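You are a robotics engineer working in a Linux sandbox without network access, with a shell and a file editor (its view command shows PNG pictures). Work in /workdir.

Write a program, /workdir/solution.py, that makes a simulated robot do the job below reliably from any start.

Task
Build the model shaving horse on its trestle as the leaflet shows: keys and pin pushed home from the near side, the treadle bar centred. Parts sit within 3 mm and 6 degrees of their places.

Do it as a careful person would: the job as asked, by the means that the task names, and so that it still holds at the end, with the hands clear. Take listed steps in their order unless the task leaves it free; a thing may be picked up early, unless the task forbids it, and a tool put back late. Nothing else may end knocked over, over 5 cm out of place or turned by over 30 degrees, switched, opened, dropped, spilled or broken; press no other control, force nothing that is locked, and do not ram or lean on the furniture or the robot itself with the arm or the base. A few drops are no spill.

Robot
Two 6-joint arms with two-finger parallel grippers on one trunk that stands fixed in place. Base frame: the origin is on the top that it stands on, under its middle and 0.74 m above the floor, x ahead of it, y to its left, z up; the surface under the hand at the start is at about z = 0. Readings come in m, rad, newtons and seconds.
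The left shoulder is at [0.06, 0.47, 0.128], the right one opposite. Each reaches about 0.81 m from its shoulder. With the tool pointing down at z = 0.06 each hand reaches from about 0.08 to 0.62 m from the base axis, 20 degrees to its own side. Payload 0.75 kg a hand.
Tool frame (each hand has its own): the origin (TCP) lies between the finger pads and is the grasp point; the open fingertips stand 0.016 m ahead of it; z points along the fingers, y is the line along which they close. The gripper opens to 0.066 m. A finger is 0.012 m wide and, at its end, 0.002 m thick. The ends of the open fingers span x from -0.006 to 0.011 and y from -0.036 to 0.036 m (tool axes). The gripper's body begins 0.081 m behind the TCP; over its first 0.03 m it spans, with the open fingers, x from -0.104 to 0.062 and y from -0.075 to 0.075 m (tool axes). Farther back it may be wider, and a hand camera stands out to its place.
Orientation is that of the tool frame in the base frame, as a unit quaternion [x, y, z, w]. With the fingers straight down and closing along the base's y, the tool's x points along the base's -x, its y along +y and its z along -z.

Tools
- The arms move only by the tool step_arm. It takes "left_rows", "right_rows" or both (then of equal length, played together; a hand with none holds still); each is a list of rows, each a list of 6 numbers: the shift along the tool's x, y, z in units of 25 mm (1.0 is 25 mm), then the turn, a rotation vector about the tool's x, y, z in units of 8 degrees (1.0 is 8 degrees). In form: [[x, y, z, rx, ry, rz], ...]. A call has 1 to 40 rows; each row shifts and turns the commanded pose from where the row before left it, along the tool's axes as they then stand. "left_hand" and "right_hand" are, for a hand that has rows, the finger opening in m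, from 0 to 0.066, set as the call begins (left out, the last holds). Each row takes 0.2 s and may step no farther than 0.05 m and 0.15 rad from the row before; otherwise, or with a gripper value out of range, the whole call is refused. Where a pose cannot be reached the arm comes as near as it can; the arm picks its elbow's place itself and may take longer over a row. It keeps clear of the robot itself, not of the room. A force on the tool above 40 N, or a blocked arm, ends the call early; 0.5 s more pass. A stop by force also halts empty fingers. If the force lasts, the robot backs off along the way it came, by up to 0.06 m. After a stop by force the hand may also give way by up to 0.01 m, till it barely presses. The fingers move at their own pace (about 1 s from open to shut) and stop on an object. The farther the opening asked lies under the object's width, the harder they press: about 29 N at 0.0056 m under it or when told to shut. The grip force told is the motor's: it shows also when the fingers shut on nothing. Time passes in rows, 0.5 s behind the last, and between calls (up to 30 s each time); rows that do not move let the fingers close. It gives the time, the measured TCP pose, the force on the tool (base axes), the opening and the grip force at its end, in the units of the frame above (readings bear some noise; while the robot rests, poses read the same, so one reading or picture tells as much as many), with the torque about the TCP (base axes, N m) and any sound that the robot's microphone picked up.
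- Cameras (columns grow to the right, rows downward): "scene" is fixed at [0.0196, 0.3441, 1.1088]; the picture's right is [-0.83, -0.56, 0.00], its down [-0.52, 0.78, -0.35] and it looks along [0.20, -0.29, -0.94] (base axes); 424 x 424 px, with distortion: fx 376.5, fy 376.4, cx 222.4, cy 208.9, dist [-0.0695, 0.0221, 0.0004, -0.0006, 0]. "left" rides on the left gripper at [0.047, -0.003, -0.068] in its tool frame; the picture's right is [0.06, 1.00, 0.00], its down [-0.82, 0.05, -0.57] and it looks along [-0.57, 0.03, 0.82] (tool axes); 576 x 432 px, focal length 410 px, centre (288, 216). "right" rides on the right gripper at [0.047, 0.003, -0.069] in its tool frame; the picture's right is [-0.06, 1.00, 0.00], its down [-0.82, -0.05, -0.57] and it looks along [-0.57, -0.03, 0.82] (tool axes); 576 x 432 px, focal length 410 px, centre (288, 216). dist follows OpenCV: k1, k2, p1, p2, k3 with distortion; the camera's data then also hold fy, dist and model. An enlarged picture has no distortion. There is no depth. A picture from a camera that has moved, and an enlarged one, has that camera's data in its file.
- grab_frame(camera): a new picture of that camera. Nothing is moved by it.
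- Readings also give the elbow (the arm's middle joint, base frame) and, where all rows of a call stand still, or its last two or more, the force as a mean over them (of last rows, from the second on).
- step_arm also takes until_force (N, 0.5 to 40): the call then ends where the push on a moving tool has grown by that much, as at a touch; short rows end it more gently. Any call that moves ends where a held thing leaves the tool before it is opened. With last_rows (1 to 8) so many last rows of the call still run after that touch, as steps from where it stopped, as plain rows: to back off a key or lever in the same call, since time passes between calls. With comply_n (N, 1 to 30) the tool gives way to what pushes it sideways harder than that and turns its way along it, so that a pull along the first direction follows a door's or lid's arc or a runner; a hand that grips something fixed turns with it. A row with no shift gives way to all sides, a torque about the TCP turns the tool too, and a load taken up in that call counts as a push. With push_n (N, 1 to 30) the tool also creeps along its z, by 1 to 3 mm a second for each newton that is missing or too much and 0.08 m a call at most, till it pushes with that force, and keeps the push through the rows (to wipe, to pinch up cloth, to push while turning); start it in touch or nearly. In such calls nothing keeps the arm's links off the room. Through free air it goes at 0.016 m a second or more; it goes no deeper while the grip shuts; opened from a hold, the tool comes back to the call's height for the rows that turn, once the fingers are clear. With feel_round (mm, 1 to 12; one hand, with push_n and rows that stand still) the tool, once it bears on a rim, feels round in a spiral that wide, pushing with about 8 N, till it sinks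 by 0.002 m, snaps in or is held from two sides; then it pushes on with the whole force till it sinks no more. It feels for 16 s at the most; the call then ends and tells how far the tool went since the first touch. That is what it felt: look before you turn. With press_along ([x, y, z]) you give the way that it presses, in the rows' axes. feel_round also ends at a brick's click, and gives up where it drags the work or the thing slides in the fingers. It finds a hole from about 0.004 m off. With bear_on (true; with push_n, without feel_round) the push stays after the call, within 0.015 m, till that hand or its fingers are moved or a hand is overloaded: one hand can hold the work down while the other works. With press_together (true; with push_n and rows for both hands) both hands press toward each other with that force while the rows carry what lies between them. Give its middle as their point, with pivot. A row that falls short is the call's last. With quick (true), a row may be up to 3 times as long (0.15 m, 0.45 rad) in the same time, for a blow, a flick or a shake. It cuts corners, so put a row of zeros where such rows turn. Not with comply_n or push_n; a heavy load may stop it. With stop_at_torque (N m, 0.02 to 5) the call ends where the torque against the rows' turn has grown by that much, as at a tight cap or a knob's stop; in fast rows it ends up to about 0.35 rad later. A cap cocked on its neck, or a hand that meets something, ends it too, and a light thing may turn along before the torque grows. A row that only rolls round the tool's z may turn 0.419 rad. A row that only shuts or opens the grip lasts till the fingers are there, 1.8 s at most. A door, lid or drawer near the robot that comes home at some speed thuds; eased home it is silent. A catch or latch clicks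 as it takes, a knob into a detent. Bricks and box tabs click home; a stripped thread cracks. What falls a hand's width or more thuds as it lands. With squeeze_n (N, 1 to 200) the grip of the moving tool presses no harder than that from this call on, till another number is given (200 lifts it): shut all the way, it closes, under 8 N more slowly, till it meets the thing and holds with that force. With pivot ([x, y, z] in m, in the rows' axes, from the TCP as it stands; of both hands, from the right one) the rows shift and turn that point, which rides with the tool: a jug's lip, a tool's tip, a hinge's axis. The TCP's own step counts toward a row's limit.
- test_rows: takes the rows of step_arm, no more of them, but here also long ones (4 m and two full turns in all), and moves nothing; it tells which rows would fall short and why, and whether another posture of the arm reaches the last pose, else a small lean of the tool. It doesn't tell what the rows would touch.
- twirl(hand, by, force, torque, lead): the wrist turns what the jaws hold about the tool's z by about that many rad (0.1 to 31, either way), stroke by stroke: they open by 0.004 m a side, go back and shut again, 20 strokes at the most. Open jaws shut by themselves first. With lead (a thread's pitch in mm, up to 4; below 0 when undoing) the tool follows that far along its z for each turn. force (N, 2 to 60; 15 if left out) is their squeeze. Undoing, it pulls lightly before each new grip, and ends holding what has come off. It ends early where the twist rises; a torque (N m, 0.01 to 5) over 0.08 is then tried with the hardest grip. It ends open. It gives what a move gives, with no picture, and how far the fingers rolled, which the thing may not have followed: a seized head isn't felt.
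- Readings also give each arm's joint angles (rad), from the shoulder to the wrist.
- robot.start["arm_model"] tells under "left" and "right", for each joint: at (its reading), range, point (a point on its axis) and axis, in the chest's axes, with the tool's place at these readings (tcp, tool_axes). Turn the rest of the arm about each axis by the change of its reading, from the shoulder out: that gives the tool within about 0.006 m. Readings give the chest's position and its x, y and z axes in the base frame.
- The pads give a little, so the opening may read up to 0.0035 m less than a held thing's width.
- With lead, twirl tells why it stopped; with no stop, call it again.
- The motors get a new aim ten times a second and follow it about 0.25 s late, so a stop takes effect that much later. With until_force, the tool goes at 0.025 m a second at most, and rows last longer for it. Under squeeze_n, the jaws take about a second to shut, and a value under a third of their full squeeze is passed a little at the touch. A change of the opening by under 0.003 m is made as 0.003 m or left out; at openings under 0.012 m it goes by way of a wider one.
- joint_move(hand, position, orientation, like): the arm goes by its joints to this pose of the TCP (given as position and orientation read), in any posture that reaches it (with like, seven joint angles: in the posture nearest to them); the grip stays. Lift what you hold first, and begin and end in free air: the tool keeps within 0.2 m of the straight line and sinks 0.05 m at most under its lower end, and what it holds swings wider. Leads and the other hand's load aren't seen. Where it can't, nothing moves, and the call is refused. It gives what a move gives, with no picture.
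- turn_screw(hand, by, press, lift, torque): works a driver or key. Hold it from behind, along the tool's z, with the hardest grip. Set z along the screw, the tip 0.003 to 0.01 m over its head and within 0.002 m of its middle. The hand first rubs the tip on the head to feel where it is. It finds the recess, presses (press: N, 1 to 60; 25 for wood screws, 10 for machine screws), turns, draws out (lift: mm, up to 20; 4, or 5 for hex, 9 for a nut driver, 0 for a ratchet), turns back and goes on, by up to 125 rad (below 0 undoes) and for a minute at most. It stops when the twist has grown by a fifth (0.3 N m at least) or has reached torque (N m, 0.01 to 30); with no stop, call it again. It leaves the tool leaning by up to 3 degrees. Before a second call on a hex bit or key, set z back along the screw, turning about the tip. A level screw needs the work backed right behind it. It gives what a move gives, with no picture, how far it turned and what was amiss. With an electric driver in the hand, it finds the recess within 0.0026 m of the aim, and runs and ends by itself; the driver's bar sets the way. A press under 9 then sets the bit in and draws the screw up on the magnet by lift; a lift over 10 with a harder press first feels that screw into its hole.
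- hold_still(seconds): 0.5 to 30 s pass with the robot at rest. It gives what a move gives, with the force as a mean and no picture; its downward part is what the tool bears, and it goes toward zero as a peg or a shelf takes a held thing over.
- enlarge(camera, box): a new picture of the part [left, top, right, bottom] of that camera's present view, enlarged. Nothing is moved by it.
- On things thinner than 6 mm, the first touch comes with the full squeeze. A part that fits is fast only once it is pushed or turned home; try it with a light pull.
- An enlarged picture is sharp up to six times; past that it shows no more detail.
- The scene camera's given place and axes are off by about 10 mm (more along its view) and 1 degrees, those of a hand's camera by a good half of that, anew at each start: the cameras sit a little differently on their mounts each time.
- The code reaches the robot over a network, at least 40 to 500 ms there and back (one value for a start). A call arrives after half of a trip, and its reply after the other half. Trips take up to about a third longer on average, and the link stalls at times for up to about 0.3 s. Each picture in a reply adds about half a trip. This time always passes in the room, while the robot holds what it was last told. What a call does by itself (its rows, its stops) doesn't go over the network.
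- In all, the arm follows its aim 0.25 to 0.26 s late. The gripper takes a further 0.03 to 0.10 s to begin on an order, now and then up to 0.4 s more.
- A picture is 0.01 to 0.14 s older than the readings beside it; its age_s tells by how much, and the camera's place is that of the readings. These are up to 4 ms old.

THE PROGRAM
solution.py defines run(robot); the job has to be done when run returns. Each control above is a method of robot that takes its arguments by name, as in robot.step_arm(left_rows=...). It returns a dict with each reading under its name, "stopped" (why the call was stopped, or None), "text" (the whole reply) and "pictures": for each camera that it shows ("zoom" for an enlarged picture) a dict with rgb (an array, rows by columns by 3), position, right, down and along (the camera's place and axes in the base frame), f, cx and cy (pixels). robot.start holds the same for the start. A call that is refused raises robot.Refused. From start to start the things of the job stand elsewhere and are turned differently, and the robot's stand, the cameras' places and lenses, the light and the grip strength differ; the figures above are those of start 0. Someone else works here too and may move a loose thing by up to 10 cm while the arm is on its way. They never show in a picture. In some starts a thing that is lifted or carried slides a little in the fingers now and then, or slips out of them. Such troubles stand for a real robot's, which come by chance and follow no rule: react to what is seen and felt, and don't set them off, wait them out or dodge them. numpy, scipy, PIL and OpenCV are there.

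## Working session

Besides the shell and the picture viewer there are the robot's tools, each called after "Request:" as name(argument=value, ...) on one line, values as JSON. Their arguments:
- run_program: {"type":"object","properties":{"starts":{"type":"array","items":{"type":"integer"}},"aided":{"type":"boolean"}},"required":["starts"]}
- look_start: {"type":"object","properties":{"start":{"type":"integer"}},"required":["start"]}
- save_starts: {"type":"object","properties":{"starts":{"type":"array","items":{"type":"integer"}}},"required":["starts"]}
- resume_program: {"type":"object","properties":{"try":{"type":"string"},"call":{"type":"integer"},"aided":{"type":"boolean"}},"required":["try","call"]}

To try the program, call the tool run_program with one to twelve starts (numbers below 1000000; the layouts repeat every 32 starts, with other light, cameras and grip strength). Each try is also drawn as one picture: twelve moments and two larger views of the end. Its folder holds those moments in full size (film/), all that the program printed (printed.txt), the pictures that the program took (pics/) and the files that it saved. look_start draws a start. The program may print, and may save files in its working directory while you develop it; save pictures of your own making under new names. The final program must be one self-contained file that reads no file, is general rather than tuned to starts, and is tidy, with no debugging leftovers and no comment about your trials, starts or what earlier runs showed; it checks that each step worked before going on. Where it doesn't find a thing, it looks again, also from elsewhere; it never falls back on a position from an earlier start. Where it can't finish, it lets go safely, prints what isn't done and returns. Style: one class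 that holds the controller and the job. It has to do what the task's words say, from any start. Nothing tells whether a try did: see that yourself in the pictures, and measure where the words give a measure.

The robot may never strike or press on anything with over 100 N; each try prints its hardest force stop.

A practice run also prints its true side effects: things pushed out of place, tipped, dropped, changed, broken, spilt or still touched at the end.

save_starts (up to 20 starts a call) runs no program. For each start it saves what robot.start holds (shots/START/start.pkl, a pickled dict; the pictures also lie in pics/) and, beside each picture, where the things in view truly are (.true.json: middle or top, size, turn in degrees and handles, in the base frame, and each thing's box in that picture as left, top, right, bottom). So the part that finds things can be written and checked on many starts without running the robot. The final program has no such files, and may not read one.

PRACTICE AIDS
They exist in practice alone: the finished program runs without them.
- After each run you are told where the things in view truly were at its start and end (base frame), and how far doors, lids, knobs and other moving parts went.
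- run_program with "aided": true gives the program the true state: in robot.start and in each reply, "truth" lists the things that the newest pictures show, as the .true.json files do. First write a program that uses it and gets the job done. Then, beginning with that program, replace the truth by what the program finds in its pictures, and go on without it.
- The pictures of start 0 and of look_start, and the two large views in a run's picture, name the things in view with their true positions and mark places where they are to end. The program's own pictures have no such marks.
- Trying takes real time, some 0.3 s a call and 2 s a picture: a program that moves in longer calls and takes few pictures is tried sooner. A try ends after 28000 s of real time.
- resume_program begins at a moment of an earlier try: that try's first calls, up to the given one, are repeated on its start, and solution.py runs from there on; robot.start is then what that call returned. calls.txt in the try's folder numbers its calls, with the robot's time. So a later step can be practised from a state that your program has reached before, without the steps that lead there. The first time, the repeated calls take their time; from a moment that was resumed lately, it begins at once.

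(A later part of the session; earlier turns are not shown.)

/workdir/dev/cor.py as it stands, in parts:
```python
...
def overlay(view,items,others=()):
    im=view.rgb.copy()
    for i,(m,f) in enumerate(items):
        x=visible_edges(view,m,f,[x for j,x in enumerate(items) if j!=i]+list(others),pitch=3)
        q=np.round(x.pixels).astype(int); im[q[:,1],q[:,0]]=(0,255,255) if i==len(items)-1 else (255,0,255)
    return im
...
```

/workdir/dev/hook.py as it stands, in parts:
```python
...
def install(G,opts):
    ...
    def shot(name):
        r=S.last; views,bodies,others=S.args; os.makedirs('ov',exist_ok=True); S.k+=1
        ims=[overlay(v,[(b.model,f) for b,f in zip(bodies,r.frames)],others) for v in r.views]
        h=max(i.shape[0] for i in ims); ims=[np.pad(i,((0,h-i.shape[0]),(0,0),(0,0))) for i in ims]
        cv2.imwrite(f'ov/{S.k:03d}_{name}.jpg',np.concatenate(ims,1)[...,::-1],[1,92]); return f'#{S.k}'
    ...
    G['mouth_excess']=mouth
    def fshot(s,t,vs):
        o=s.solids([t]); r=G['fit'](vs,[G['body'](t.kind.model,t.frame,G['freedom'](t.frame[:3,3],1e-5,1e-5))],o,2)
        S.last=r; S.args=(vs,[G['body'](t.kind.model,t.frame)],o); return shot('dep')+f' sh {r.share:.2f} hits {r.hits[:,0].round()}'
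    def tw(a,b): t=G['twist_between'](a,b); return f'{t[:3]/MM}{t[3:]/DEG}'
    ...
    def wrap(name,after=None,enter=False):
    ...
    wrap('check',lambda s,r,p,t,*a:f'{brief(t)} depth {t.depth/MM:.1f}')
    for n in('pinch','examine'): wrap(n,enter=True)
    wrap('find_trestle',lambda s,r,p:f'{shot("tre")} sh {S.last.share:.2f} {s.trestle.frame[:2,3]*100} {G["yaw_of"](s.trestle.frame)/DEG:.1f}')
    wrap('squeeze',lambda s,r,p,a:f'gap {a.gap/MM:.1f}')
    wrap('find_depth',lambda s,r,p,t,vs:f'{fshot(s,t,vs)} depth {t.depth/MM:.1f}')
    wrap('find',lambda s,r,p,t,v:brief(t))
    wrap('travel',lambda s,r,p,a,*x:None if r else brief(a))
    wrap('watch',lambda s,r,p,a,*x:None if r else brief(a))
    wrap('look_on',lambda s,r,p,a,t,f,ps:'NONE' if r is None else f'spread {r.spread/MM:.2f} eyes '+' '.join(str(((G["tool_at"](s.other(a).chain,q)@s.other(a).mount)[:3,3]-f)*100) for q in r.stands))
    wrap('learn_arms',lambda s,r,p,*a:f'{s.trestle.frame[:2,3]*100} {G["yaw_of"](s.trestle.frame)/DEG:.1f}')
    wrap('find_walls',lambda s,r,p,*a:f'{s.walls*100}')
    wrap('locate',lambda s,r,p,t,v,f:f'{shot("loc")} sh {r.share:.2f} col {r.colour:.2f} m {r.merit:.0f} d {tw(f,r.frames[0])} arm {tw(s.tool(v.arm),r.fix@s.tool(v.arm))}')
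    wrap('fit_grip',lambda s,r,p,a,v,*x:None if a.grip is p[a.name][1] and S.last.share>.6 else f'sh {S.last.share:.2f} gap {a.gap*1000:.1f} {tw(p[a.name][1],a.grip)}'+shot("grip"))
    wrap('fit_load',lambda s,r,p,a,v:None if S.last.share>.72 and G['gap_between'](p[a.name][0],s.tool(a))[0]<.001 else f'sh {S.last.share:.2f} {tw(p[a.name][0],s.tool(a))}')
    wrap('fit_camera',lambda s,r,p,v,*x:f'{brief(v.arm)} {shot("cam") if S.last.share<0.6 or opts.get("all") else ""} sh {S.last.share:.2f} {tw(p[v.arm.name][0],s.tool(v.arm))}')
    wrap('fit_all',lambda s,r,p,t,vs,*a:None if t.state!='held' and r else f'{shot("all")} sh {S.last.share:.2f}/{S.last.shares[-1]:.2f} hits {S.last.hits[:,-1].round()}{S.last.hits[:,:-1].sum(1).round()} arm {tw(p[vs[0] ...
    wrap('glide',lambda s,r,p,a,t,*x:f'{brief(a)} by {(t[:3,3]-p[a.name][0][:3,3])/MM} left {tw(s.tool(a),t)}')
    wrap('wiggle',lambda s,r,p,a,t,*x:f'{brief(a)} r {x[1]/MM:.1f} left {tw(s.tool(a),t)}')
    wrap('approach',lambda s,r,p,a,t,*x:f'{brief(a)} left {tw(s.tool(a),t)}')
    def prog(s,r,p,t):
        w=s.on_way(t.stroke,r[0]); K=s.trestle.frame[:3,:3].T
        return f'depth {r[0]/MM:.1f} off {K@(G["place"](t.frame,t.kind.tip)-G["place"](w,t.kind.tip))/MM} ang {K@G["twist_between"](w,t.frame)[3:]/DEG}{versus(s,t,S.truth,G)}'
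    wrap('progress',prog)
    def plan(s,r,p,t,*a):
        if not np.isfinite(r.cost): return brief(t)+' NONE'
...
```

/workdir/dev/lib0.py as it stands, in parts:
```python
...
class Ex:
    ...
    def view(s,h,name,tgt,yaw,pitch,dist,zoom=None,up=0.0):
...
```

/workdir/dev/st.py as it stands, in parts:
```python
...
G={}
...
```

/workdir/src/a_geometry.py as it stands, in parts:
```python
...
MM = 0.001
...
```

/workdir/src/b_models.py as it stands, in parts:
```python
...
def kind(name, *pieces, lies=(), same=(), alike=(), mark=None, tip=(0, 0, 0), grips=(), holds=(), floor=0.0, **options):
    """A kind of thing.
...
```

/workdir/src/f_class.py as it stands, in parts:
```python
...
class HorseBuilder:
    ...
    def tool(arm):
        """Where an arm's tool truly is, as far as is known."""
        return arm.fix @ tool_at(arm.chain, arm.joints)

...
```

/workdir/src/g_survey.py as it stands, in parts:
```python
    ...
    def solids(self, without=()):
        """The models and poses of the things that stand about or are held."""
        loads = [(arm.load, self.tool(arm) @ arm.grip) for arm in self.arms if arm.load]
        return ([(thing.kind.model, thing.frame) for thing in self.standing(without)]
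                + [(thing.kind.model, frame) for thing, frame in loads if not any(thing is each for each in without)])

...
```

```bash
cd /workdir; cat src/b_models.py src/c_vision.py
```

```text
# ---------------------------------------------------------------- the kit

KEY_HOLE = (8.6, 12)


@functools.lru_cache(16)
def fingers(gap):
    """Both fingers at an opening, in the tool frame, with the middle of their ends on its z."""
    half = gap / MM / 2
    return solid(*[loft([(-45, rectangle(40.6, 19.5, -0.9, side * (half + 12.8))),
                         (16, rectangle(10, 1.4, 0, side * (half + 0.7)))], 'dark') for side in (-1, 1)])


def tenon(low, high, key_height, stuff):
    """A tenon with a bevelled top and the hole for its key."""
    shaft = rectangle(17.9, 14)
    return (loft([(low, shaft), (high - 2, shaft), (high, rectangle(14.2, 12.6))], stuff),
            bore(rectangle(*KEY_HOLE, 0, key_height), -7, 7, 0.9))


def slot(length, x, low, high):
    """A slot for the lever, with ends that are bevelled at the top."""
    return loft([(low, rectangle(length, 14.4, x)), (high - 2, rectangle(length, 14.4, x)), (high, rectangle(length + 4, 14.4, x))])


def kind(name, *pieces, lies=(), same=(), alike=(), mark=None, tip=(0, 0, 0), grips=(), holds=(), floor=0.0, **options):
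    """A kind of thing.

    lies: turns that lay it down in the ways it can rest; same: turns that leave it unchanged;
    alike: turns that nearly do; mark: a point, and an axis to view it along, that tells those apart;
    tip: the point that meets its hole or peg; grips: point, closing axis, width and cost of each place to take it;
    holds and floor: the names of the things that may rest on it, and at what height.
    """
    model = solid(*pieces, **options)
    rests = []
    for lying in lies or [np.eye(4)]:
        corners = place(lying, model.corners)
        rests.append(shifted(lying, -np.r_[place(lying, model.middle)[:2], corners[:, 2].min()]))
    return Record(name=name, model=model, stuff=pieces[0].stuff, rests=rests, same=np.array([np.eye(4), *same]),
                  alike=[np.eye(4), *alike], mark=mark, tip=np.multiply(tip, MM), grips=grips, holds=holds, floor=floor * MM,
                  balls=covering_balls(model) if grips else None)


UPRIGHT, HALF_TURN = np.eye(4), turned(Z, 180)
ROLLS = turned(Y, np.arange(15, 360, 15))
ON_A_SIDE = [turned(Y, 90), turned(X, 90)]
KEY_SLOPE = turned(X, -5)

TRESTLE = kind(
    'trestle', prism(rectangle(409, 129.5), 1, 16.7, 'walnut'),
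    *[loft([(16.7, circle(11.6, a * 184.7, b * 44.7)), (85.5, circle(14.2, a * 161.3, b * 17.2))], 'maple')
      for a in (-1, 1) for b in (-1, 1)],
    prism(rectangle(376, 48.2, -2.6), 85.5, 106.8, 'maple'),
    *[prism(rectangle(length, 14.5, x), 85.5, 106.8) for x, length in ((-155, 18.6), (-95, 18.6), (-27.8, 42))],
    *[prism(circle(7.7, x), 106.8, 128.2, 'walnut', (0, 1.4)) for x in (116, 144)], alike=[HALF_TURN], spacing=1.0 * MM)
LEAFLET = kind('leaflet', loft([(0, rectangle(420, 193)), (265, rectangle(420, 3, 0, 56))], 'paper'),
               spacing=2.0 * MM, steps=8)
BLOCK = kind('slotted block', prism(rectangle(180, 70), 0, 24, 'walnut', (0, 1.5)),
             *[prism(rectangle(length, 15.5, x), 8, 24) for x, length in ((-60, 19.5), (0, 19.5), (60, 27.5))],
             alike=[HALF_TURN], holds=['lever'], floor=8, spacing=1.0 * MM)
PIN_REST = kind('pin rest', *[prism(rectangle(200, 8, 0, y), 0, 12, 'maple') for y in (-16, 16)],
                *[prism(rectangle(8, 24, x), 0, 8, 'maple') for x in (-94, 94)],
                holds=['pin', 'treadle bar', 'key'], floor=11, spacing=1.0 * MM)
RISER = kind(
    'riser', prism(rectangle(17.9, 14.1), 0, 16, 'cherry'), prism(rectangle(29.9, 41.9), 16, 45.6, 'cherry'),
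    *tenon(45.6, 90, 71.4, 'cherry'), lies=[UPRIGHT, *ON_A_SIDE], alike=[HALF_TURN], mark=((0, 0, 71.4), Y),
    grips=[((0, 0, 78), Y, 14, 0), ((0, 0, 78), X, 18, 0), ((0, 0, 35), X, 30, 0.1), ((0, 0, 35), Y, 42, 0.1)])
BRIDGE = kind(
    'bridge', prism(cut_corners(rectangle(220, 43.6), 1.4), 0.5, 19.7, 'maple'),
    *[prism(rectangle(18.5, 14.4, x), 0.5, 19.7) for x in (-85, -25)], slot(31, 35, 0.5, 19.7),
    bore(circle(8.4, 35, 10), -21.8, -7.2, 1.4), bore(circle(8.4, 35, 10), 7.2, 21.8),
    lies=[UPRIGHT, turned(X, 90)], alike=[HALF_TURN], tip=(-55, 0, 0),
    grips=[((-45, 0, 10), Y, 44, 0), ((-20, 0, 10), Y, 44, 0.8), ((0, 0, 10), Y, 44, 1.5)])
LEVER = kind(
    'lever', loft([(0, rectangle(15.5, 14)), (4, rectangle(25.3, 14)), (149, rectangle(25.3, 14))], 'maple'),
    *tenon(149, 195, 176.3, 'maple'), bore(circle(8.4, 0, 128), -7, 7, 1.4), bore(circle(9.3, 0, 25.2), -7, 7, 1.4),
    lies=[UPRIGHT, *ON_A_SIDE], alike=[HALF_TURN], mark=((0, 0, 176.3), Y),
    grips=[((0, 0, 172), Y, 14, 0), ((0, 0, 172), X, 18, 0.2)])
HEAD = kind(
    'head', prism(np.array([(33, 14), (17, 24), (-33, 24), (-33, -24), (17, -24), (33, -14)]), 0, 22, 'walnut', (2, 2)),
    prism(rectangle(18.6, 14.4, -13.2), 0, 22), alike=[HALF_TURN], tip=(-13, 0, 0), grips=[((-4, 0, 11), Y, 48, 0)])
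SEAT = kind('seat', prism(superellipse(58, 92), 0, 14, 'cherry', (2, 2)),
            *[prism(circle(8.4, x), 0, 14) for x in (-14, 14)], same=[HALF_TURN], grips=[((0, 0, 7), X, 58, 0)])
PAD = kind('pad', prism(superellipse(54, 84), 0, 15, 'leather', (3.5, 3.5)),
           same=[HALF_TURN], grips=[((0, 0, 7.5), X, 54, 0)])
KEY = kind('key', loft([(-28, rectangle(7.9, 14.6)), (28, rectangle(7.9, 4.8))], 'walnut', 'y'),
           lies=[KEY_SLOPE, turned(Y, 90)], same=[turned(Y, 180)], alike=[HALF_TURN @ turned(X, 10)],
           mark=((0, 0, 0), X), tip=(0, 28, 0),
           grips=[((0, -22, 0), X, 8, 0), ((0, -14, 0), X, 8, 0.5), ((0, -20, 0), Z, 13, 0.8)])
PIN = kind('pin', prism(circle(14), -36.5, -19.5, 'brass', (1.6, 0), 'y'),
           loft([(-19.5, circle(7.9)), (30.2, circle(7.9)), (36.5, circle(3.4))], 'brass', 'y'),
           same=ROLLS, alike=[HALF_TURN], tip=(0, 36, 0), grips=[((0, -30, 0), X, 14, 0), ((0, -8, 0), X, 8, 0.5)])
BAR = kind('treadle bar', prism(circle(8.9), -60, 60, 'walnut', (1.5, 1.5), 'y'),
           same=[*ROLLS, HALF_TURN, *(HALF_TURN @ ROLLS)], grips=[((0, y, 0), X, 9, 0) for y in (-54, -20, 20, 54)])
KIT = (TRESTLE, LEAFLET, BRIDGE, BLOCK, PIN_REST, LEVER, SEAT, HEAD, PAD, RISER, RISER, BAR, PIN, KEY, KEY, KEY)


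def step(kind, on, seat, way, gate, borne, watched, home, rise=0.0, pauses=(), play=(0.4, 0.3, 0.3, 0.4, 0.4, 0.4), pivot=None):
    """A step of the leaflet: a part goes to its seat on an earlier step's part (0 is the trestle), along a way.

    Depths are distances from the seat. The part meets its hole at the gate, stays up by itself from the depth borne
    on, is looked at where its tip is at the depth watched, is in its place from the depth home on, and may be taken
    anew at the pauses. It enters higher by the rise, and sits with a play, in mm and degrees, about its
    middle or a pivot.
    """
    return Record(kind=kind, on=on, seat=seat, way=way, level=way[2] == 0, gate=gate * MM, borne=borne * MM,
                  watched=watched * MM, home=home * MM, rise=rise * MM, ends=np.multiply([0, *pauses], MM),
                  play=np.multiply(play, np.repeat([MM, DEG], 3)), pivot=pose(kind.model.middle) if pivot is None else pivot)


def key_step(on, height, rise):
    return step(KEY, on, at(0, 1, height) @ KEY_SLOPE, Y, 36, 16, 36, 1.8, rise, play=(0.4, 1.5, 0.5, 1, 2, 1.5))


# Till the first key holds its tail down, the bridge hangs forward and tilts the risers with it.
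LEAFLET_STEPS = (
    *[step(RISER, 0, at(x, 0, 90.8), -Z, 16, 8, 25, 2.8, play=(0.7, 0.3, 0.4, 0.4, 1.2, 0.5)) for x in (-155, -95)],
    step(BRIDGE, 0, at(-70, 0, 136.4), -Z, 44.2, 34, 25, 7, play=(1.2, 0.4, 0.7, 0.6, 1.8, 0.4)),
    key_step(1, 70.3, 5), key_step(2, 70.3, 3.5),
    step(LEVER, 0, at(-34.6, 0, 18.2), -Z, 138, 120, 114, 2.8, play=(1.2, 0.3, 0.7, 0.3, 2.5, 0.6), pivot=at(z=128)),
    step(PIN, 3, at(35, -3.6, 10), Y, 54.7, 30, 55, 2, pauses=(12, 26), play=(0.3, 1, 0.3, 0.5, 0, 0.5)),
    step(BAR, 6, at(0, 0, 25.2), Y, 67, 46, 7, 1.8, pauses=(10, 20, 31, 41), play=(0.3, 1.5, 0.4, 2, 0, 2)),
    step(HEAD, 6, at(13.2, 0, 149), -Z, 46, 36, 30, 2.8, play=(0.4, 0.3, 0.4, 0.7, 1, 1)), key_step(6, 175.3, 3.5),
    step(SEAT, 0, at(130, 0, 106.8), -Z, 21.5, 14, 15, 2.2), step(PAD, 0, at(130, 0, 120.8), -Z, 7.5, 4, 8, 2.2))


# ---------------------------------------------------------------- pictures

EDGE_BIAS = (0.3, 0.1 * MM)


def lens_of(picture):
    return dict(focal=picture['f'], centre=np.array([picture['cx'], picture['cy']]) - 0.5,
                size=np.array(np.shape(picture['rgb'])[1::-1]))


def make_view(picture):
    """A hand camera's picture, with the camera's pose as given."""
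    rgb = np.asarray(picture['rgb'])
    axes = Rotation.from_matrix(np.c_[picture['right'], picture['down'], picture['along']]).as_matrix()
    return Record(rgb=rgb, tone=cv2.GaussianBlur(np.sqrt(rgb.astype(np.float32) + 8), (0, 0), 0.7), **lens_of(picture),
                  frame=pose(picture['position'], axes), blockers=[], balls=None, freedoms=())


def project(view, points):
    """Pixels and depths of points."""
    local = (points - view.frame[:3, 3]) @ view.frame[:3, :3]
    depth = np.maximum(local[..., 2], 0.005)
    return local[..., :2] / depth[..., None] * view.focal + view.centre, depth


def point_at(view, pixels, height):
    """Where the rays of pixels meet the level plane at a height."""
    rays = (pixels - view.centre) / view.focal @ view.frame[:3, :2].T + view.frame[:3, 2]
    return view.frame[:3, 3] + rays * (height - view.frame[2, 3]) / np.minimum(rays[..., 2:], -0.05)


def in_picture(view, pixels, margin=3):
    return np.all((pixels >= margin) & (pixels < view.size - 1 - margin), axis=-1)


def lookup(image, pixels):
    pixels = pixels.astype(np.float32)
    return cv2.remap(image, pixels[..., 0], pixels[..., 1], cv2.INTER_LINEAR, borderMode=cv2.BORDER_REPLICATE)


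def in_sight(eye, points, centres, radii):
    """Which points no ball hides from the eye."""
    lengths = np.linalg.norm(points - eye, axis=1)[:, None]
    along = unit(points - eye) @ (centres - eye).T
    nearest = np.clip(along, 0, lengths)
    return np.all(np.sum((centres - eye) ** 2, 1) - 2 * along * nearest + nearest ** 2 > radii ** 2, 1)


def visible_edges(view, model, frame, others=(), pitch=4.0):
    """Samples of the edges that a model shows in a view, with their normals in the picture.

    The samples of one line share its error, so the more there are, the less say each has.
    """
    eye = view.frame[:3, 3]
    sight = place(inverse(frame), eye) - model.points
    facing = np.einsum('nkj,nj->nk', model.normals, sight) > 0
    outline = facing[:, 0] != facing[:, 1]
    density = np.linalg.norm(np.cross(model.tangents, sight), axis=1) / np.sum(sight ** 2, 1)
    index = np.flatnonzero((outline | (facing.all(1) & model.sharp))
                           & (model.rank < density * view.focal * model.spacing / pitch))
    points = place(frame, model.points[index])
    pixels, depth = project(view, points)
    keep = in_picture(view, pixels) & (depth > 0.03)
    for other, other_frame in [(model, frame), *others, *view.blockers]:
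        keep[keep] = thickness(other, other_frame, eye, points[keep]) < 0.3 * MM
    if view.balls:
        keep[keep] = in_sight(eye, points[keep], *view.balls)
    index, points, pixels = index[keep], points[keep], pixels[keep]
    along = unit(project(view, points + model.tangents[index] @ frame[:3, :3].T * 0.1 * MM)[0] - pixels)
    weight, lines = np.where(outline[index], 1.0, 0.5), model.lines[index]
    shared = np.bincount(lines)[lines] * (EDGE_BIAS[0] ** 2 + (EDGE_BIAS[1] * view.focal / depth[keep]) ** 2)
    return Record(points=points, pixels=pixels, across=np.c_[-along[:, 1], along[:, 0]],
                  weight=weight, say=weight / (1 + shared * pitch / 8))


def edge_strength(slope):
    return 1 - 1 / (1 + (np.maximum(slope - 0.12, 0) / 0.35) ** 2)


def edge_maps(view):
    """For each of eight bearings, how near each pixel is to a picture edge that runs across that bearing."""
    right, down = (cv2.Sobel(view.tone, -1, *order, scale=0.25) for order in ((1, 0), (0, 1)))
    xx, xy, yy = (cv2.GaussianBlur(np.einsum('ijk,ijk->ij', *pair), (0, 0), 1) for pair in ((right, right), (right, down), (down, down)))
    strength, doubled = edge_strength(np.sqrt(xx + yy)), np.arctan2(2 * xy, xx - yy)
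    return np.array([cv2.GaussianBlur(cv2.dilate(strength * np.exp(5 * np.cos(doubled - k * np.pi / 4) - 5), np.ones((3, 3))), (0, 0), 1.5)
                     for k in range(8)])


def edge_peaks(view, edges, reach, count=4):
    """Offsets and strengths of the strongest picture edges across each sample."""
    steps = np.arange(-reach - 2, reach + 3)
    line = edges.pixels[:, None] + edges.across[:, None] * steps[:, None]
    along = edges.across[:, None, ::-1] * [1.5, -1.5]
    profile = sum(lookup(view.tone, line + side * along) for side in (-1, 0, 1)) / 3
    slope = np.linalg.norm(profile[:, 2:] - profile[:, :-2], axis=2)
    before, here, after = slope[:, :-2], slope[:, 1:-1], slope[:, 2:]
    strength = np.where((here >= before) & (here > after), here, 0)
    offset = steps[2:-2] + np.clip(0.5 * (before - after) / np.minimum(before - 2 * here + after, -1e-6), -0.5, 0.5)
    best = np.argsort(-strength, 1)[:, :count]
    return np.take_along_axis(offset, best, 1), edge_strength(np.take_along_axis(strength, best, 1))


def mouth_excess(view, face):
    """By how much, in width and height together, a key hole's mouth in the middle of a face is larger than the hole."""
    excess = 0.0
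    for across, along, size in ((X, Z, KEY_HOLE[0]), (Z, X, KEY_HOLE[1])):
        steps = np.arange(-size / 2 - 2.6, size / 2 + 2.6, 0.1)
        points = (steps[:, None, None] * across + np.linspace(-3, 3, 40)[:, None] * along) * MM
        profile = lookup(view.tone, project(view, place(face, points))[0]).mean(1)
        slope = np.linalg.norm(profile[4:] - profile[:-4], axis=1)
        edges = steps[3:-3][(slope[1:-1] > 0.25) & (slope[1:-1] >= np.maximum(slope[:-2], slope[2:]))]
        excess += edges.max(initial=size / 2) - edges.min(initial=-size / 2) - size
    return excess * MM


def freedom(centre, shift, angle, axes=np.eye(3)):
    """A way in which poses may be off: spreads of shifts along, and of turns about, axes through a centre.

    Its amounts, counted in those spreads, are how far they are taken to be off.
    """
    return Record(centre=np.array(centre), basis=block_diag(axes * shift, axes * angle), amounts=np.zeros(6))


def moved(frame, *freedoms):
    for each in reversed(freedoms):
        twist = each.basis @ each.amounts
        frame = pose(each.centre + twist[:3], turn(twist[3:])) @ shifted(frame, -each.centre)
    return frame


def freedoms_of(items):
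    return list({id(each): each for item in items for each in item.freedoms}.values())


def set_amounts(freedoms, amounts):
    for each, six in zip(freedoms, amounts.reshape(-1, 6)):
        each.amounts = six


def body(model, frame, *freedoms):
    return Record(model=model, frame=frame, freedoms=freedoms)


def changed(record, **fields):
    return Record(**{**vars(record), **fields})


def pixel_rates(view, points, freedom):
    """How the pixels of points move with a freedom's amounts."""
    pixels, depth = project(view, points)
    axes, slant = view.frame[:3, :3].T, (pixels - view.centre) / view.focal
    pull = (axes[:2] - slant[:, :, None] * axes[2]) * (view.focal / depth)[:, None, None]
    return np.concatenate([pull, np.cross((points - freedom.centre)[:, None], pull)], 2) @ freedom.basis


def moving_edges(views, bodies, others, free, pitch, reach):
    """The edge samples of bodies in views that the free freedoms move, with their rates and the picture edges near them."""
    solids, samples = [(item.model, moved(item.frame, *item.freedoms)) for item in bodies], []
    for (v, view), (k, item) in itertools.product(enumerate(views), enumerate(bodies)):
        signs = [(id(each) in map(id, item.freedoms)) - (id(each) in map(id, view.freedoms)) for each in free]
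        view = changed(view, frame=moved(view.frame, *view.freedoms))
        edges = any(signs) and visible_edges(view, *solids[k], [*others, *solids[:k], *solids[k + 1:]], pitch)
        if edges and len(edges.points):
            edges.rates = np.concatenate([sign * pixel_rates(view, edges.points, each) if sign else np.zeros((len(edges.points), 2, 6))
                                          for sign, each in zip(signs, free)], 2)
            edges.rows = np.einsum('ni,nij->nj', edges.across, edges.rates)
            edges.view, edges.body = np.outer([v, k], np.ones(len(edges.points), int))
            edges.offsets, edges.strengths = edge_peaks(view, edges, reach)
            samples.append(vars(edges))
    return Record(**{name: np.concatenate([each[name] for each in samples]) for name in samples[0]}) if samples else None


def fit(views, bodies, others=(), free=None, spread=2.5):
    """Move bodies and cameras, within their freedoms or the free ones, till the bodies' edges lie on the pictures' edges.

    Gives the bodies' poses, how many edge samples of each body found an edge in each view, and which share that is.
    """
    free = free or freedoms_of([*views, *bodies])
    amounts, last = np.concatenate([each.amounts for each in free]), False
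    information, (hits, totals), votes = np.eye(len(amounts)), np.zeros((2, len(views), len(bodies))), 0.0
    while not last:
        edges, start, last = moving_edges(views, bodies, others, free, 4, int(2 * spread) + 2), amounts, spread < 1
        if edges is None:
            break
        for _ in range(6):
            misses = edges.offsets - (edges.rows @ (amounts - start))[:, None]
            likely = edges.strengths * np.exp(-0.5 * (misses / spread) ** 2)
            likely *= edges.say[:, None] / (likely.sum(1, keepdims=True) + 0.25) * 0.3 / spread ** 2
            information = np.eye(len(amounts)) + edges.rows.T @ (edges.rows * likely.sum(1)[:, None])
            amounts = amounts + np.linalg.solve(information, edges.rows.T @ np.sum(likely * misses, 1) - amounts)
            spread = max(0.8, spread * 0.9)
        set_amounts(free, amounts)
        if last:
            found = np.max(edges.strengths * np.exp(-0.5 * (misses / 1.2) ** 2), 1)
            np.add.at(hits, (edges.view, edges.body), edges.weight * found)
            np.add.at(totals, (edges.view, edges.body), edges.weight)
            votes = np.sqrt(edges.weight * edges.say) @ found
    share = hits.sum() / max(totals.sum(), 5)
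    return Record(frames=[moved(item.frame, *item.freedoms) for item in bodies], amounts=amounts, information=information,
                  hits=hits, shares=hits.sum(0) / np.maximum(totals.sum(0), 5), share=share,
                  merit=1.6 * votes * share - 0.25 * amounts @ amounts)


def promising_starts(views, edges, first, count):
    """Some unlike amounts, found by climbing from many at random, for which edge samples come near like picture edges."""
    random, maps = np.random.default_rng(1), np.array([edge_maps(view) for view in views])
    layers = 8 * edges.view + np.round(np.arctan2(*edges.across.T[::-1]) * 8 / np.pi).astype(int) % 8
    votes, wide = np.sqrt(edges.weight * edges.say), np.abs(edges.rates).max((0, 1)) > 2.5
    rows, rates = edges.rows[:, wide], edges.rates[:, :, wide].astype(np.float32)
    stride = inverse(np.linalg.cholesky(rows.T @ (rows * votes[:, None]) / votes.sum() / 2 ** 2 + 6 * np.eye(wide.sum())))

    def scores(steps):
        x, y = (np.clip(steps.astype(np.float32) @ rates[:, k].T + edges.pixels[:, k].astype(np.float32) + 0.5, 0,
                        maps.shape[3 - k] - 1).astype(np.int32) for k in (0, 1))
        return maps.ravel()[(layers * maps.shape[2] + y) * maps.shape[3] + x] @ votes - 0.15 * np.sum((first[wide] + steps) ** 2, -1)

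    steps = random.normal(size=(600 * count, wide.sum())) * random.uniform(0.3, 1.6, (600 * count, 1))
    steps = steps[np.argsort(-scores(steps))[:10 * count]]
    for size in (1.5, 1.2, 1, 0.7, 0.5, 0.3):
        brood = steps[:, None] + size * random.normal(size=(len(steps), 24, wide.sum())) @ stride * np.linspace(0, 1.5, 24)[:, None]
        steps = brood[np.arange(len(steps)), scores(brood).argmax(1)]
    starts = [first]
    for step in steps[np.argsort(-scores(steps))]:
        start = first + step @ np.eye(len(first))[wide]
        if len(starts) <= count and all(np.abs(edges.rows @ (start - other)).max() > 4 for other in starts):
            starts.append(start)
    return starts


def best_fit(views, bodies, others=(), free=None, count=3):
    """The best of a fit from where things are taken to be and of fits from some promising places round about."""
    free = free or freedoms_of([*views, *bodies])
    edges, first, results = moving_edges(views, bodies, others, free, 7, 1), np.concatenate([each.amounts for each in free]), []
    for start in promising_starts(views, edges, first, count) if edges else [first]:
        set_amounts(free, start)
        results.append(fit(views, bodies, others, free))
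    best = max(results, key=lambda result: result.merit)
    set_amounts(free, best.amounts)
    return best
```

```bash
cd /workdir; cat src/g_survey.py; cat dev/st.py; cat ins; cat lg
```

```text
    # ------------------------------------------------------------ getting to know the arms and the room

    def find_mount(self, arm, views):
        """Measure where a camera sits from the open fingers, which are all that stays put in its pictures."""
        view = changed(views[0], tone=np.mean([each.tone for each in views], 0), frame=arm.mount, blockers=[], balls=None)
        model, loose = fingers(WIDE_OPEN), lens_freedom(view, 5 * MM, 0.6 * DEG)
        tool = best_fit([view], [body(model, np.eye(4), loose)], count=12).frames[0]
        arm.mount = inverse(tool) @ arm.mount

    def sight_trestle(self, view, frame, count):
        """Measure where a view's camera is with regard to the trestle, which is near a pose; tells how well."""
        loose = lens_freedom(view, 10 * MM, 2.5 * DEG)
        result = best_fit([view], [body(TRESTLE.model, frame, loose)], count=count)
        seen = inverse(result.frames[0]) @ view.frame
        covariance = loose.basis @ inverse(result.information) @ loose.basis.T + np.diag([0.7 * MM] * 3 + [0.2 * DEG] * 3) ** 2
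        return Record(view=view, camera=seen, hits=result.hits.sum(), share=result.shares[0],
                      weights=np.linalg.cholesky(inverse(covariance)).T)

    def calibrate(self, sightings):
        """Fit both arms' small errors, and the trestle's place, to where the cameras were seen to be."""
        spreads = np.repeat([3 * MM, 1.5 * DEG, 1.5 * DEG, 1.5 * DEG, 3 * MM, 2 * DEG], 3)
        start = self.trestle.frame

        def misses(values):
            self.trestle.frame = nudged(start, np.array([*values[:2] * 0.05, 0, 0, 0, values[2] * 0.2]))
            parts = [values]
            for arm, errors in zip(self.arms, values[3:].reshape(2, -1) * spreads):
                arm.chain = changed(arm.drawn, base=nudged(arm.drawn.base, errors[:6]), offsets=errors[6:12],
                                    flange=nudged(at(x=3.3), errors[12:]))
                own = [each for each in sightings if each.view.arm is arm]
                if own:
                    cameras = tool_at(arm.chain, np.array([each.view.joints for each in own])) @ arm.mount
                    twists = twist_between(cameras, self.trestle.frame @ np.array([each.camera for each in own]))
                    parts += [each.weights @ twist for each, twist in zip(own, twists)]
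            return np.concatenate(parts)

        return misses(least_squares(misses, np.zeros(39), loss='soft_l1', f_scale=2, max_nfev=30).x)[39:]

    def find_walls(self, views):
        """Take the walls to stand where the table is last seen."""
        for view in views:
            ground = ground_points(view)
            on_table = ~grown(stuff_shares(view, view.arm.table)['table'] < 0.8, 4)
            ground = ground[grown(on_table, 4) & (np.linalg.norm(ground - view.frame[:3, 3], axis=2) < 0.65)]
            if len(ground) > 1000:
                self.walls = np.maximum(self.walls, np.percentile(ground[:, :2], 99.9, axis=0))

    def solids(self, without=()):
        """The models and poses of the things that stand about or are held."""
        loads = [(arm.load, self.tool(arm) @ arm.grip) for arm in self.arms if arm.load]
        return ([(thing.kind.model, thing.frame) for thing in self.standing(without)]
                + [(thing.kind.model, frame) for thing, frame in loads if not any(thing is each for each in without)])

    def resting_poses(self, kind, point):
        """The ways in which a thing can rest at a point, on the table or on a holder that stands there."""
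        height = 0.0
        for holder in self.standing():
            if kind.name in holder.kind.holds and np.all(np.abs(place(inverse(holder.frame), point)[:2])
                                                    < holder.kind.model.corners.max(0)[:2] + 10 * MM):
                height = holder.kind.floor
        return [shifted(rest, np.r_[point[:2], height]) for rest in kind.rests]

    def clearest(self, thing, views, frame, count):
        """The numbers of the views that show most of a thing at a pose."""
        others = self.solids([thing])
        sizes = [len(visible_edges(view, thing.kind.model, frame, others).points) for view in views]
        return [k for k in np.argsort(sizes)[::-1][:count] if sizes[k] >= 0.4 * max(sizes)]

    def identify(self, thing, views, frame):
        """Fit a thing, and the poses of it that look alike, to some views."""
        model, others = thing.kind.model, self.solids([thing])
        best = None
        for tilt, count in ((2 * DEG, 1), (15 * DEG, 3)):
            for alike in thing.kind.alike:
                start = frame @ alike
                views = [changed(view, freedoms=[lens_freedom(view, 1 * MM, 0.15 * DEG)]) for view in views]
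                loose = resting_freedom(model, start, 3 * MM, 4 * DEG, 1 * MM + 0.5 * tilt * model.radius, tilt)
                result = best_fit(views, [body(model, start, loose)], others, count=count)
                if best is None or result.merit > best.merit * (1 + tilt):
                    best = result
            if best.shares[0] > 0.62 or model.radius > 0.07:
                break
        return best

    def signs(self, views, without=(), walls=None):
        limits = np.array([NEAR_RIGHT_CORNER, self.walls - 2 * MM if walls is None else walls])
        return [evidence(view, self.solids(without), limits) for view in views]

    def find_leaflet(self, views):
        frame = cover_colour(views, self.signs(views, walls=(9, 9)), LEAFLET.model, self.random)
        frame = frame if frame[0, 1] > 0 else frame @ HALF_TURN
        loose = resting_freedom(LEAFLET.model, frame, 6 * MM, 1.5 * DEG)
        self.things[1].frame = best_fit(views, [body(LEAFLET.model, frame, loose)], self.solids()).frames[0]

    def learn_arms(self, views, close_views):
        """Calibrate both arms against the trestle, which is known only roughly; tells whether that worked."""
        ways = [self.trestle.frame @ way for way in TRESTLE.alike]
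        trials = [[self.sight_trestle(view, frame, 5) for view in close_views] for frame in ways]
        best = np.argmax([sum(each.hits * each.share ** 2 for each in trial) for trial in trials])
        self.trestle.frame, sightings = ways[best], trials[best]
        for count in (3, 1, 0):
            sightings = [each for each in sightings if each.share > 0.7 and each.hits > 150]
            while sightings:
                misses = np.linalg.norm(self.calibrate(sightings).reshape(-1, 6), axis=1)
                if misses.max() < 5:
                    break
                del sightings[misses.argmax()]
            if count:
                sightings = [self.sight_trestle(self.placed(view), self.trestle.frame, count) for view in views + close_views]
        return all(sum(each.view.arm is arm for each in sightings) >= 4 for arm in self.arms)

    def find(self, thing, views):
        """Search views for a thing whose place is not known; tells whether it was found."""
        kind, guesses = thing.kind, []
        signs = self.signs(views, [thing])
        if kind is LEVER:
            guesses += [(1.0, holder.frame @ at(x, 0, 8)) for holder in self.standing() if holder.kind is BLOCK for x in (-60, 60)]
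        for view, sign in zip(views, signs):
            for point in patches_of(view, sign, kind) if view.frame[2, 2] < -0.85 else ():
                guesses += [best_outline(view, sign, kind.model, frame, kind.model.radius)
                            for frame in self.resting_poses(kind, point)]
        best, tried = 0.2, []
        for score, frame in sorted(guesses, key=lambda guess: -guess[0]):
            if score < 0.1 or len(tried) == 5 or any(gap_between(frame, other)[0] < 5 * MM for other in tried):
                continue
            tried.append(frame)
            chosen = self.clearest(thing, views, frame, 3)
            result = self.identify(thing, [views[k] for k in chosen], frame)
            merit = result.shares[0] * agreement([(views[k], signs[k]) for k in chosen], kind.model, result.frames[0])
            if merit > best:
                best, thing.frame = merit, result.frames[0]
        return best > 0.2

    def survey(self, arm, places):
        """Views straight down on some places of the table."""
        return [self.look(arm) for x, y in places if self.watch(arm, np.array([x, y, 0]), 80 * DEG, 0.42)]

    def tour(self, scatter=0.0):
        """Views of the whole table."""
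        views = []
        for arm in self.arms:
            places = np.multiply(SURVEY_PLACES, [1, -arm.side]) + self.random.normal(0, scatter, (len(SURVEY_PLACES), 2))
            views += self.survey(arm, places)
            self.park(arm)
        return views

    def explore(self):
        """Get to know the cameras, the arms, the room and the kit; tells whether the trestle was found."""
        for arm in self.arms:
            self.park(arm)
        for attempt in range(3):
            views = self.tour(0.03 * attempt)
            for arm in self.arms:
                own = [view for view in views if view.arm is arm]
                self.find_mount(arm, own)
                arm.table = table_colour(own)
            views = [self.placed(view) for view in views]
            self.trestle.frame = cover_colour(views, self.signs(views, [self.trestle]), TRESTLE.model, self.random)
            close_views = []
            for arm in self.arms:
                for dip, distance, swing, roll, aside in TRESTLE_VIEWS:
                    point = place(self.trestle.frame, TRESTLE.model.middle) - arm.side * aside * Y
                    if self.watch(arm, point, dip * DEG, distance, [swing * DEG], roll * DEG):
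                        close_views.append(self.look(arm))
                self.park(arm)
            if self.learn_arms(views, close_views):
                views = [self.placed(view) for view in views + close_views]
                self.find_walls(views)
                self.find_leaflet(views)
                for thing in self.things[2:]:
                    self.find(thing, views)
                self.unexplored = []
                return True
        return False

    def find_trestle(self):
        """Measure anew where the trestle stands, with all that is on it; tells whether it was recognised."""
        before, riders = self.trestle.frame, [thing for thing in self.things if thing.state in ('built', 'started')]
        views = []
        for arm in self.arms:
            self.park(self.other(arm))
            if not arm.load and self.watch(arm, place(before, TRESTLE.model.middle), 60 * DEG, 0.42):
                views.append(self.look(arm))
        for attempt in range(2 * bool(views)):
            start = cover_colour(views, self.signs(views, riders), TRESTLE.model, self.random) if attempt else before
            start = start if start[:3, 0] @ before[:3, 0] > 0 else start @ HALF_TURN
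            loose = resting_freedom(TRESTLE.model, start, 10 * MM, 3 * DEG)
            bodies = [body(thing.kind.model, start @ inverse(before) @ thing.frame, loose) for thing in self.built]
            result = best_fit([self.unsure(view, 0.6) for view in views], bodies, self.solids(riders), count=5)
            if result.share > 0.58:
                for thing in riders:
                    thing.frame = result.frames[0] @ inverse(before) @ thing.frame
                return True
        return False

    def nearest_arm(self, point):
        return self.arms[int(point[1] < 0)]

    def search(self, thing):
        """Look for a thing round where it was, and then all over the table; tells whether it was found."""
        last, thing.frame, thing.state = thing.frame, None, 'loose'
        if last is not None:
            arm = self.nearest_arm(last[:3, 3])
            self.park(self.other(arm))
            if self.find(thing, self.survey(arm, last[:2, 3] + [[0, 0.04], [0, -0.04]])):
                return True
            self.park(arm)
        return any(self.find(thing, self.tour(scatter)) for scatter in (0.03, 0.06))

    def inspect(self, thing):
        """Measure a loose part from close by and see which way round it is; tells whether it is still there."""
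        kind = thing.kind
        middle = place(thing.frame, kind.model.middle)
        arm = self.nearest_arm(middle)
        self.park(self.other(arm))
        if not self.watch(arm, middle, 65 * DEG, 0.2 + kind.model.radius, subject=thing):
            return True
        view = self.look(arm, middle, 1.3 * kind.model.radius + 20 * MM)
        results = sorted((self.locate(thing, view, thing.frame @ alike) for alike in kind.alike), key=lambda each: -each.merit)
        if not results[0].there:
            return False
        thing.frame = results[0].frames[0]
        if kind.mark and (kind is not KEY or results[1].merit > 0.7 * results[0].merit):
            self.read_mark(arm, thing)
        return True

    def read_mark(self, arm, thing):
        """See which way round a part is: a key by its taper, a tenon by the side on which its hole is countersunk."""
        kind, mark = thing.kind, at(*thing.kind.mark[0])
        point, axis = (thing.frame @ mark)[:3, 3], thing.frame[:3, :3] @ kind.mark[1]
        swing = np.arctan2(axis[1], axis[0]) - self.heading(arm, point)
        if not self.watch(arm, point, (30 if abs(axis[2]) < 0.7 else 70) * DEG, 0.19, [swing, swing + np.pi], subject=thing):
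            return
        view, frames = self.look(arm, point, 30 * MM), thing.frame @ np.array(kind.alike)
        results = [best_fit([view], [body(kind.model, frame, freedom(point, 3 * MM, 1.5 * DEG))], self.solids([thing]))
                   for frame in frames]
        best = np.argmax([result.merit for result in results])
        if kind is not KEY:
            facing = int(place(inverse(frames[0]), view.frame[:3, 3])[1] > 0)
            face = results[best].frames[0] @ mark @ at(y=-7 if best == facing else 7)
            best = facing if mouth_excess(view, face) > 1.7 * MM else 1 - facing
        thing.frame = frames[best]
"""Offline helpers: load the current code and a saved state."""
import sys,glob,pickle,os
os.environ['OMP_NUM_THREADS']='1'
import numpy as np
G={}
exec(''.join(open(f).read() for f in sorted(glob.glob(os.environ.get('SRC','/workdir/src')+'/*.py'))),G)
globals().update({k:v for k,v in G.items() if not k.startswith('__')})
cv2.setNumThreads(1)
np.set_printoptions(precision=2,suppress=True,linewidth=180)
kinds={k.name:k for k in KIT}
class Un(pickle.Unpickler):
    def persistent_load(s,n): return kinds[n]
def load(p): return Un(open(p,'rb')).load()
def make(d,run):
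    e=HorseBuilder.__new__(HorseBuilder); vars(e).update(d); e.robot=Record(start=startof(run))
    for t,st in zip(e.parts[1:],LEAFLET_STEPS):
        if t is not None and getattr(t,'stroke',None): t.stroke.step=st
    return e
_s={}
def startof(run):
    if run not in _s: _s[run]=pickle.load(open(f'/workdir/runs/{run}/start.pkl','rb'))
    return _s[run]
def state(run,n): return make(load(f'/workdir/runs/{run}/state{n}.pkl'),run)
def toned(v):
    if v.tone is None: v.tone=cv2.GaussianBlur(np.sqrt(v.rgb.astype(np.float32)+8),(0,0),0.7)
    return v
def upgrade(e,args):
    """Old corpus records -> present fields."""
    for a in e.arms: a.doubt=getattr(a,'doubt',1.0 if np.allclose(a.fix,np.eye(4)) else TRACKED)
    def up(v):
        for a in v.arms: a.doubt=getattr(a,'doubt',1.0 if np.allclose(a.fix,np.eye(4)) else TRACKED)
        return e.placed(toned(v))
    return up
#!/usr/bin/env python3
"""ins RUNPREFIX [part] [maxrounds]: one line per insertion: depth(lateral off | vision error)"""
import sys,glob,re,numpy as np
part=sys.argv[2] if len(sys.argv)>2 else ''; mx=int(sys.argv[3]) if len(sys.argv)>3 else 14
for f in sorted(glob.glob(f'/workdir/runs/{sys.argv[1]}*/log.txt')):
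    cur=None; name=''
    for l in open(f):
        m=re.match(r'\[(\d+) (\d+)s\] *(.*)',l)
        if not m: continue
        n,t,s=int(m[1]),int(m[2]),m[3]
        if s.startswith('=== checkpoint'): name=s.split(None,3)[3]
        if 'look_on' in s and 'spread' in s: sp=s.split('spread')[1].split()[0]
        if s.startswith('> insert'): cur=[]; n0=n; arm=s[-1]
        elif s.startswith('< insert') and cur is not None:
            if part in name: print(f.split('/')[-2][9:],name,arm,n0,f'+{n-n0}',s.split()[2],'sp',sp,' '.join(cur if len(cur)<=mx else cur[:mx//2]+[f'..{len(cur)-mx}..']+cur[-mx//2:]))
            cur=None
        elif cur is not None:
            if 'progress' in s:
                v=[np.array(x.split(),float) for x in re.findall(r'\[([^]]*)\]',s)]; d=float(s.split('depth')[1].split()[0])
                ax=[0,2] if name in('key','pin','treadle bar') else [0,1]
                cur.append(f'{d:.0f}({np.linalg.norm(v[0]):.1f}'+(f'|{np.linalg.norm(v[2][ax]):.1f})' if len(v)>2 else ')'))
            elif 'wiggle' in s: cur.append('W')
            elif 'STOP' in s: cur.append('STOP')
#!/bin/bash
# lg run from to [pattern]
awk -v a=$2 -v b=$3 '{n=substr($1,2)+0; if(n>=a&&n<=b)print}' /workdir/runs/$1*/log.txt | grep -E "${4:-.}" | sed -E 's/^\[([0-9]+) [0-9]+s\] */\1 /; s/ True//; s/ +/ /g; s/\[ /[/g; s/ \]/]/g; s/- //; s/progress //; s/fit_all/A/; s/hits //' | cut -c1-${W:-130}
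```

```bash
cd /workdir; cat dev/ed.py; python3 - <<'E'
import re
p='dev/hook.py'; s=open(p).read()
def sub(a,b):
    global s
    assert s.count(a)==1,(a,s.count(a)); s=s.replace(a,b)
sub("""        ims=[overlay(v,[(b.model,f) for b,f in zip(bodies,r.frames)],others) for v in r.views]""",
"""        ims=[overlay(G['changed'](v,frame=G['moved'](v.frame,*v.freedoms)),[(b.model,f) for b,f in zip(bodies,r.frames)],others) for v in views]""")
a=s.index("    def fshot("); b=s.index("    def tw(")
s=s[:a]+"""    ft=G['fit']
    def fit(views,bodies,others=(),*a,**k):
        r=ft(views,bodies,others,*a,**k); S.lastfit=(r,(views,bodies,others)); return r
    G['fit']=fit
    def fshot(s,t,vs):
        o=s.solids([t]); b=[G['body'](t.kind.model,t.frame,G['freedom'](t.frame[:3,3],1e-5,1e-5))]; r=ft(vs,b,o,spread=0.9)
        S.last=r; S.args=(vs,b,o); return shot('dep')+f' sh {r.share:.2f} hits {r.hits[:,0].round()}'
    def mshot(s,r,p,t,vs):
        if t.state!='held' and r: return None
        S.last,S.args=S.lastfit; L=S.last
        return f'{shot("all")} sh {L.share:.2f}/{L.shares[-1]:.2f} hits {L.hits[:,-1].round()}{L.hits[:,:-1].sum(1).round()} arm {tw(p[vs[0].arm.name][0],s.tool(vs[0].arm))}'
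"""+s[b:]
sub("""f'spread {r.spread/MM:.2f} eyes '""","""f'eyes '""")
sub("""arm {tw(s.tool(v.arm),r.fix@s.tool(v.arm))}""","""arm {tw(v.tool,G["moved"](v.tool,*r.view.freedoms))}""")
s=''.join(l for l in s.splitlines(True) if not re.match(r"\s+wrap\('fit_(load|camera|all)'",l))
sub("    wrap('glide'","    wrap('measure',mshot)\n    wrap('glide'")
sub("""f'depth {t.depth/MM:.1f}')
    for n""","") if False else None
open(p,'w').write(s)
p='ins'; s=open(p).read()
sub("        if 'look_on' in s and 'spread' in s: sp=s.split('spread')[1].split()[0]\n","")
sub("'sp',sp,","")
open(p,'w').write(s)
p='lg'; s=open(p).read()
sub("s/fit_all/A/","s/measure/A/")
open(p,'w').write(s)
E
cat dev/cor.py; ls runs/034_start98/cor | head -50 | tr '\n' ' '
```

```text
import os
def _p(path): return '/workdir/'+path if '/' in path or '.' in path else f'/workdir/src/{path}.py'
def sub(path,old,new):
    path=_p(path); s=open(path).read(); assert s.count(old)==1,(path,old[:50],s.count(old)); open(path,'w').write(s.replace(old,new))
def between(path,a,b,new):
    path=_p(path); s=open(path).read(); i=s.index(a); j=s.index(b,i) if b else len(s); open(path,'w').write(s[:i]+new+s[j:])
"""Replay saved measure() calls."""
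from st import *
import hook
def records(run,a=0,b=9999,name='measure'):
    for f in sorted(glob.glob(f'/workdir/runs/{run}/cor/*_{name}.pkl')):
        n=int(os.path.basename(f)[:4])
        if a<=n<=b:
            d,args,truth=load(f); e=make(d,run)
            for x in args:
                for v in (x if isinstance(x,(list,tuple)) else [x]):
                    if hasattr(v,'rgb'): toned(v)
            yield n,e,args,truth
def err(e,t,truth): return hook.error(e,t,truth,G)
def overlay(view,items,others=()):
    im=view.rgb.copy()
    for i,(m,f) in enumerate(items):
        x=visible_edges(view,m,f,[x for j,x in enumerate(items) if j!=i]+list(others),pitch=3)
        q=np.round(x.pixels).astype(int); im[q[:,1],q[:,0]]=(0,255,255) if i==len(items)-1 else (255,0,255)
    return im
def show(ims,cols,path='/tmp/m.png'):
    h,w=ims[0].shape[:2]; W=np.zeros((h*((len(ims)+cols-1)//cols),w*cols,3),np.uint8)
    for k,i in enumerate(ims): W[k//cols*h:k//cols*h+i.shape[0],k%cols*w:k%cols*w+i.shape[1]]=i
    cv2.imwrite(path,W[...,::-1])
def prepared(run,a,b):
    """Records with the views as the present code wants them."""
    prev=None
    for n,e,args,truth in records(run,a-8,b):
        vs=list(args[1])
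        if len(args)>2 and args[2] and prev is not None:
            w=prev; w.arm=e.arms[w.arm.name=='right']; vs.insert(1,w)
        prev=args[1][-1]
        if n<a: continue
        up=upgrade(e,args)
        if os.environ.get('RESET'):
            for v in vs:
                for x in v.arms: x.fix,x.doubt=np.eye(4),1.0
            for x in e.arms: x.fix=np.eye(4)
        yield n,e,args[0],[up(v) for v in vs],truth
0086_locate.pkl 0092_locate.pkl 0100_locate.pkl 0115_measure.pkl 0123_measure.pkl 0127_measure.pkl 0131_measure.pkl 0137_measure.pkl 0143_measure.pkl 0146_measure.pkl 0149_measure.pkl 0155_measure.pkl 0161_locate.pkl 0168_locate.pkl 0172_locate.pkl 0187_measure.pkl 0195_measure.pkl 0205_measure.pkl 0213_measure.pkl 0216_measure.pkl 0219_measure.pkl 0225_measure.pkl 0231_locate.pkl 0234_locate.pkl 0238_locate.pkl 0255_measure.pkl 0267_measure.pkl 0271_measure.pkl 0277_measure.pkl 0287_measure.pkl 0291_measure.pkl 0294_measure.pkl 0297_measure.pkl 0300_measure.pkl 0303_measure.pkl 0309_measure.pkl 0315_locate.pkl 0318_locate.pkl 0322_locate.pkl 0342_locate.pkl 0347_locate.pkl 0351_locate.pkl 0366_measure.pkl 0367_measure.pkl 0379_measure.pkl 0380_measure.pkl 0384_measure.pkl 0385_measure.pkl 0388_measure.pkl 0389_measure.pkl 
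```

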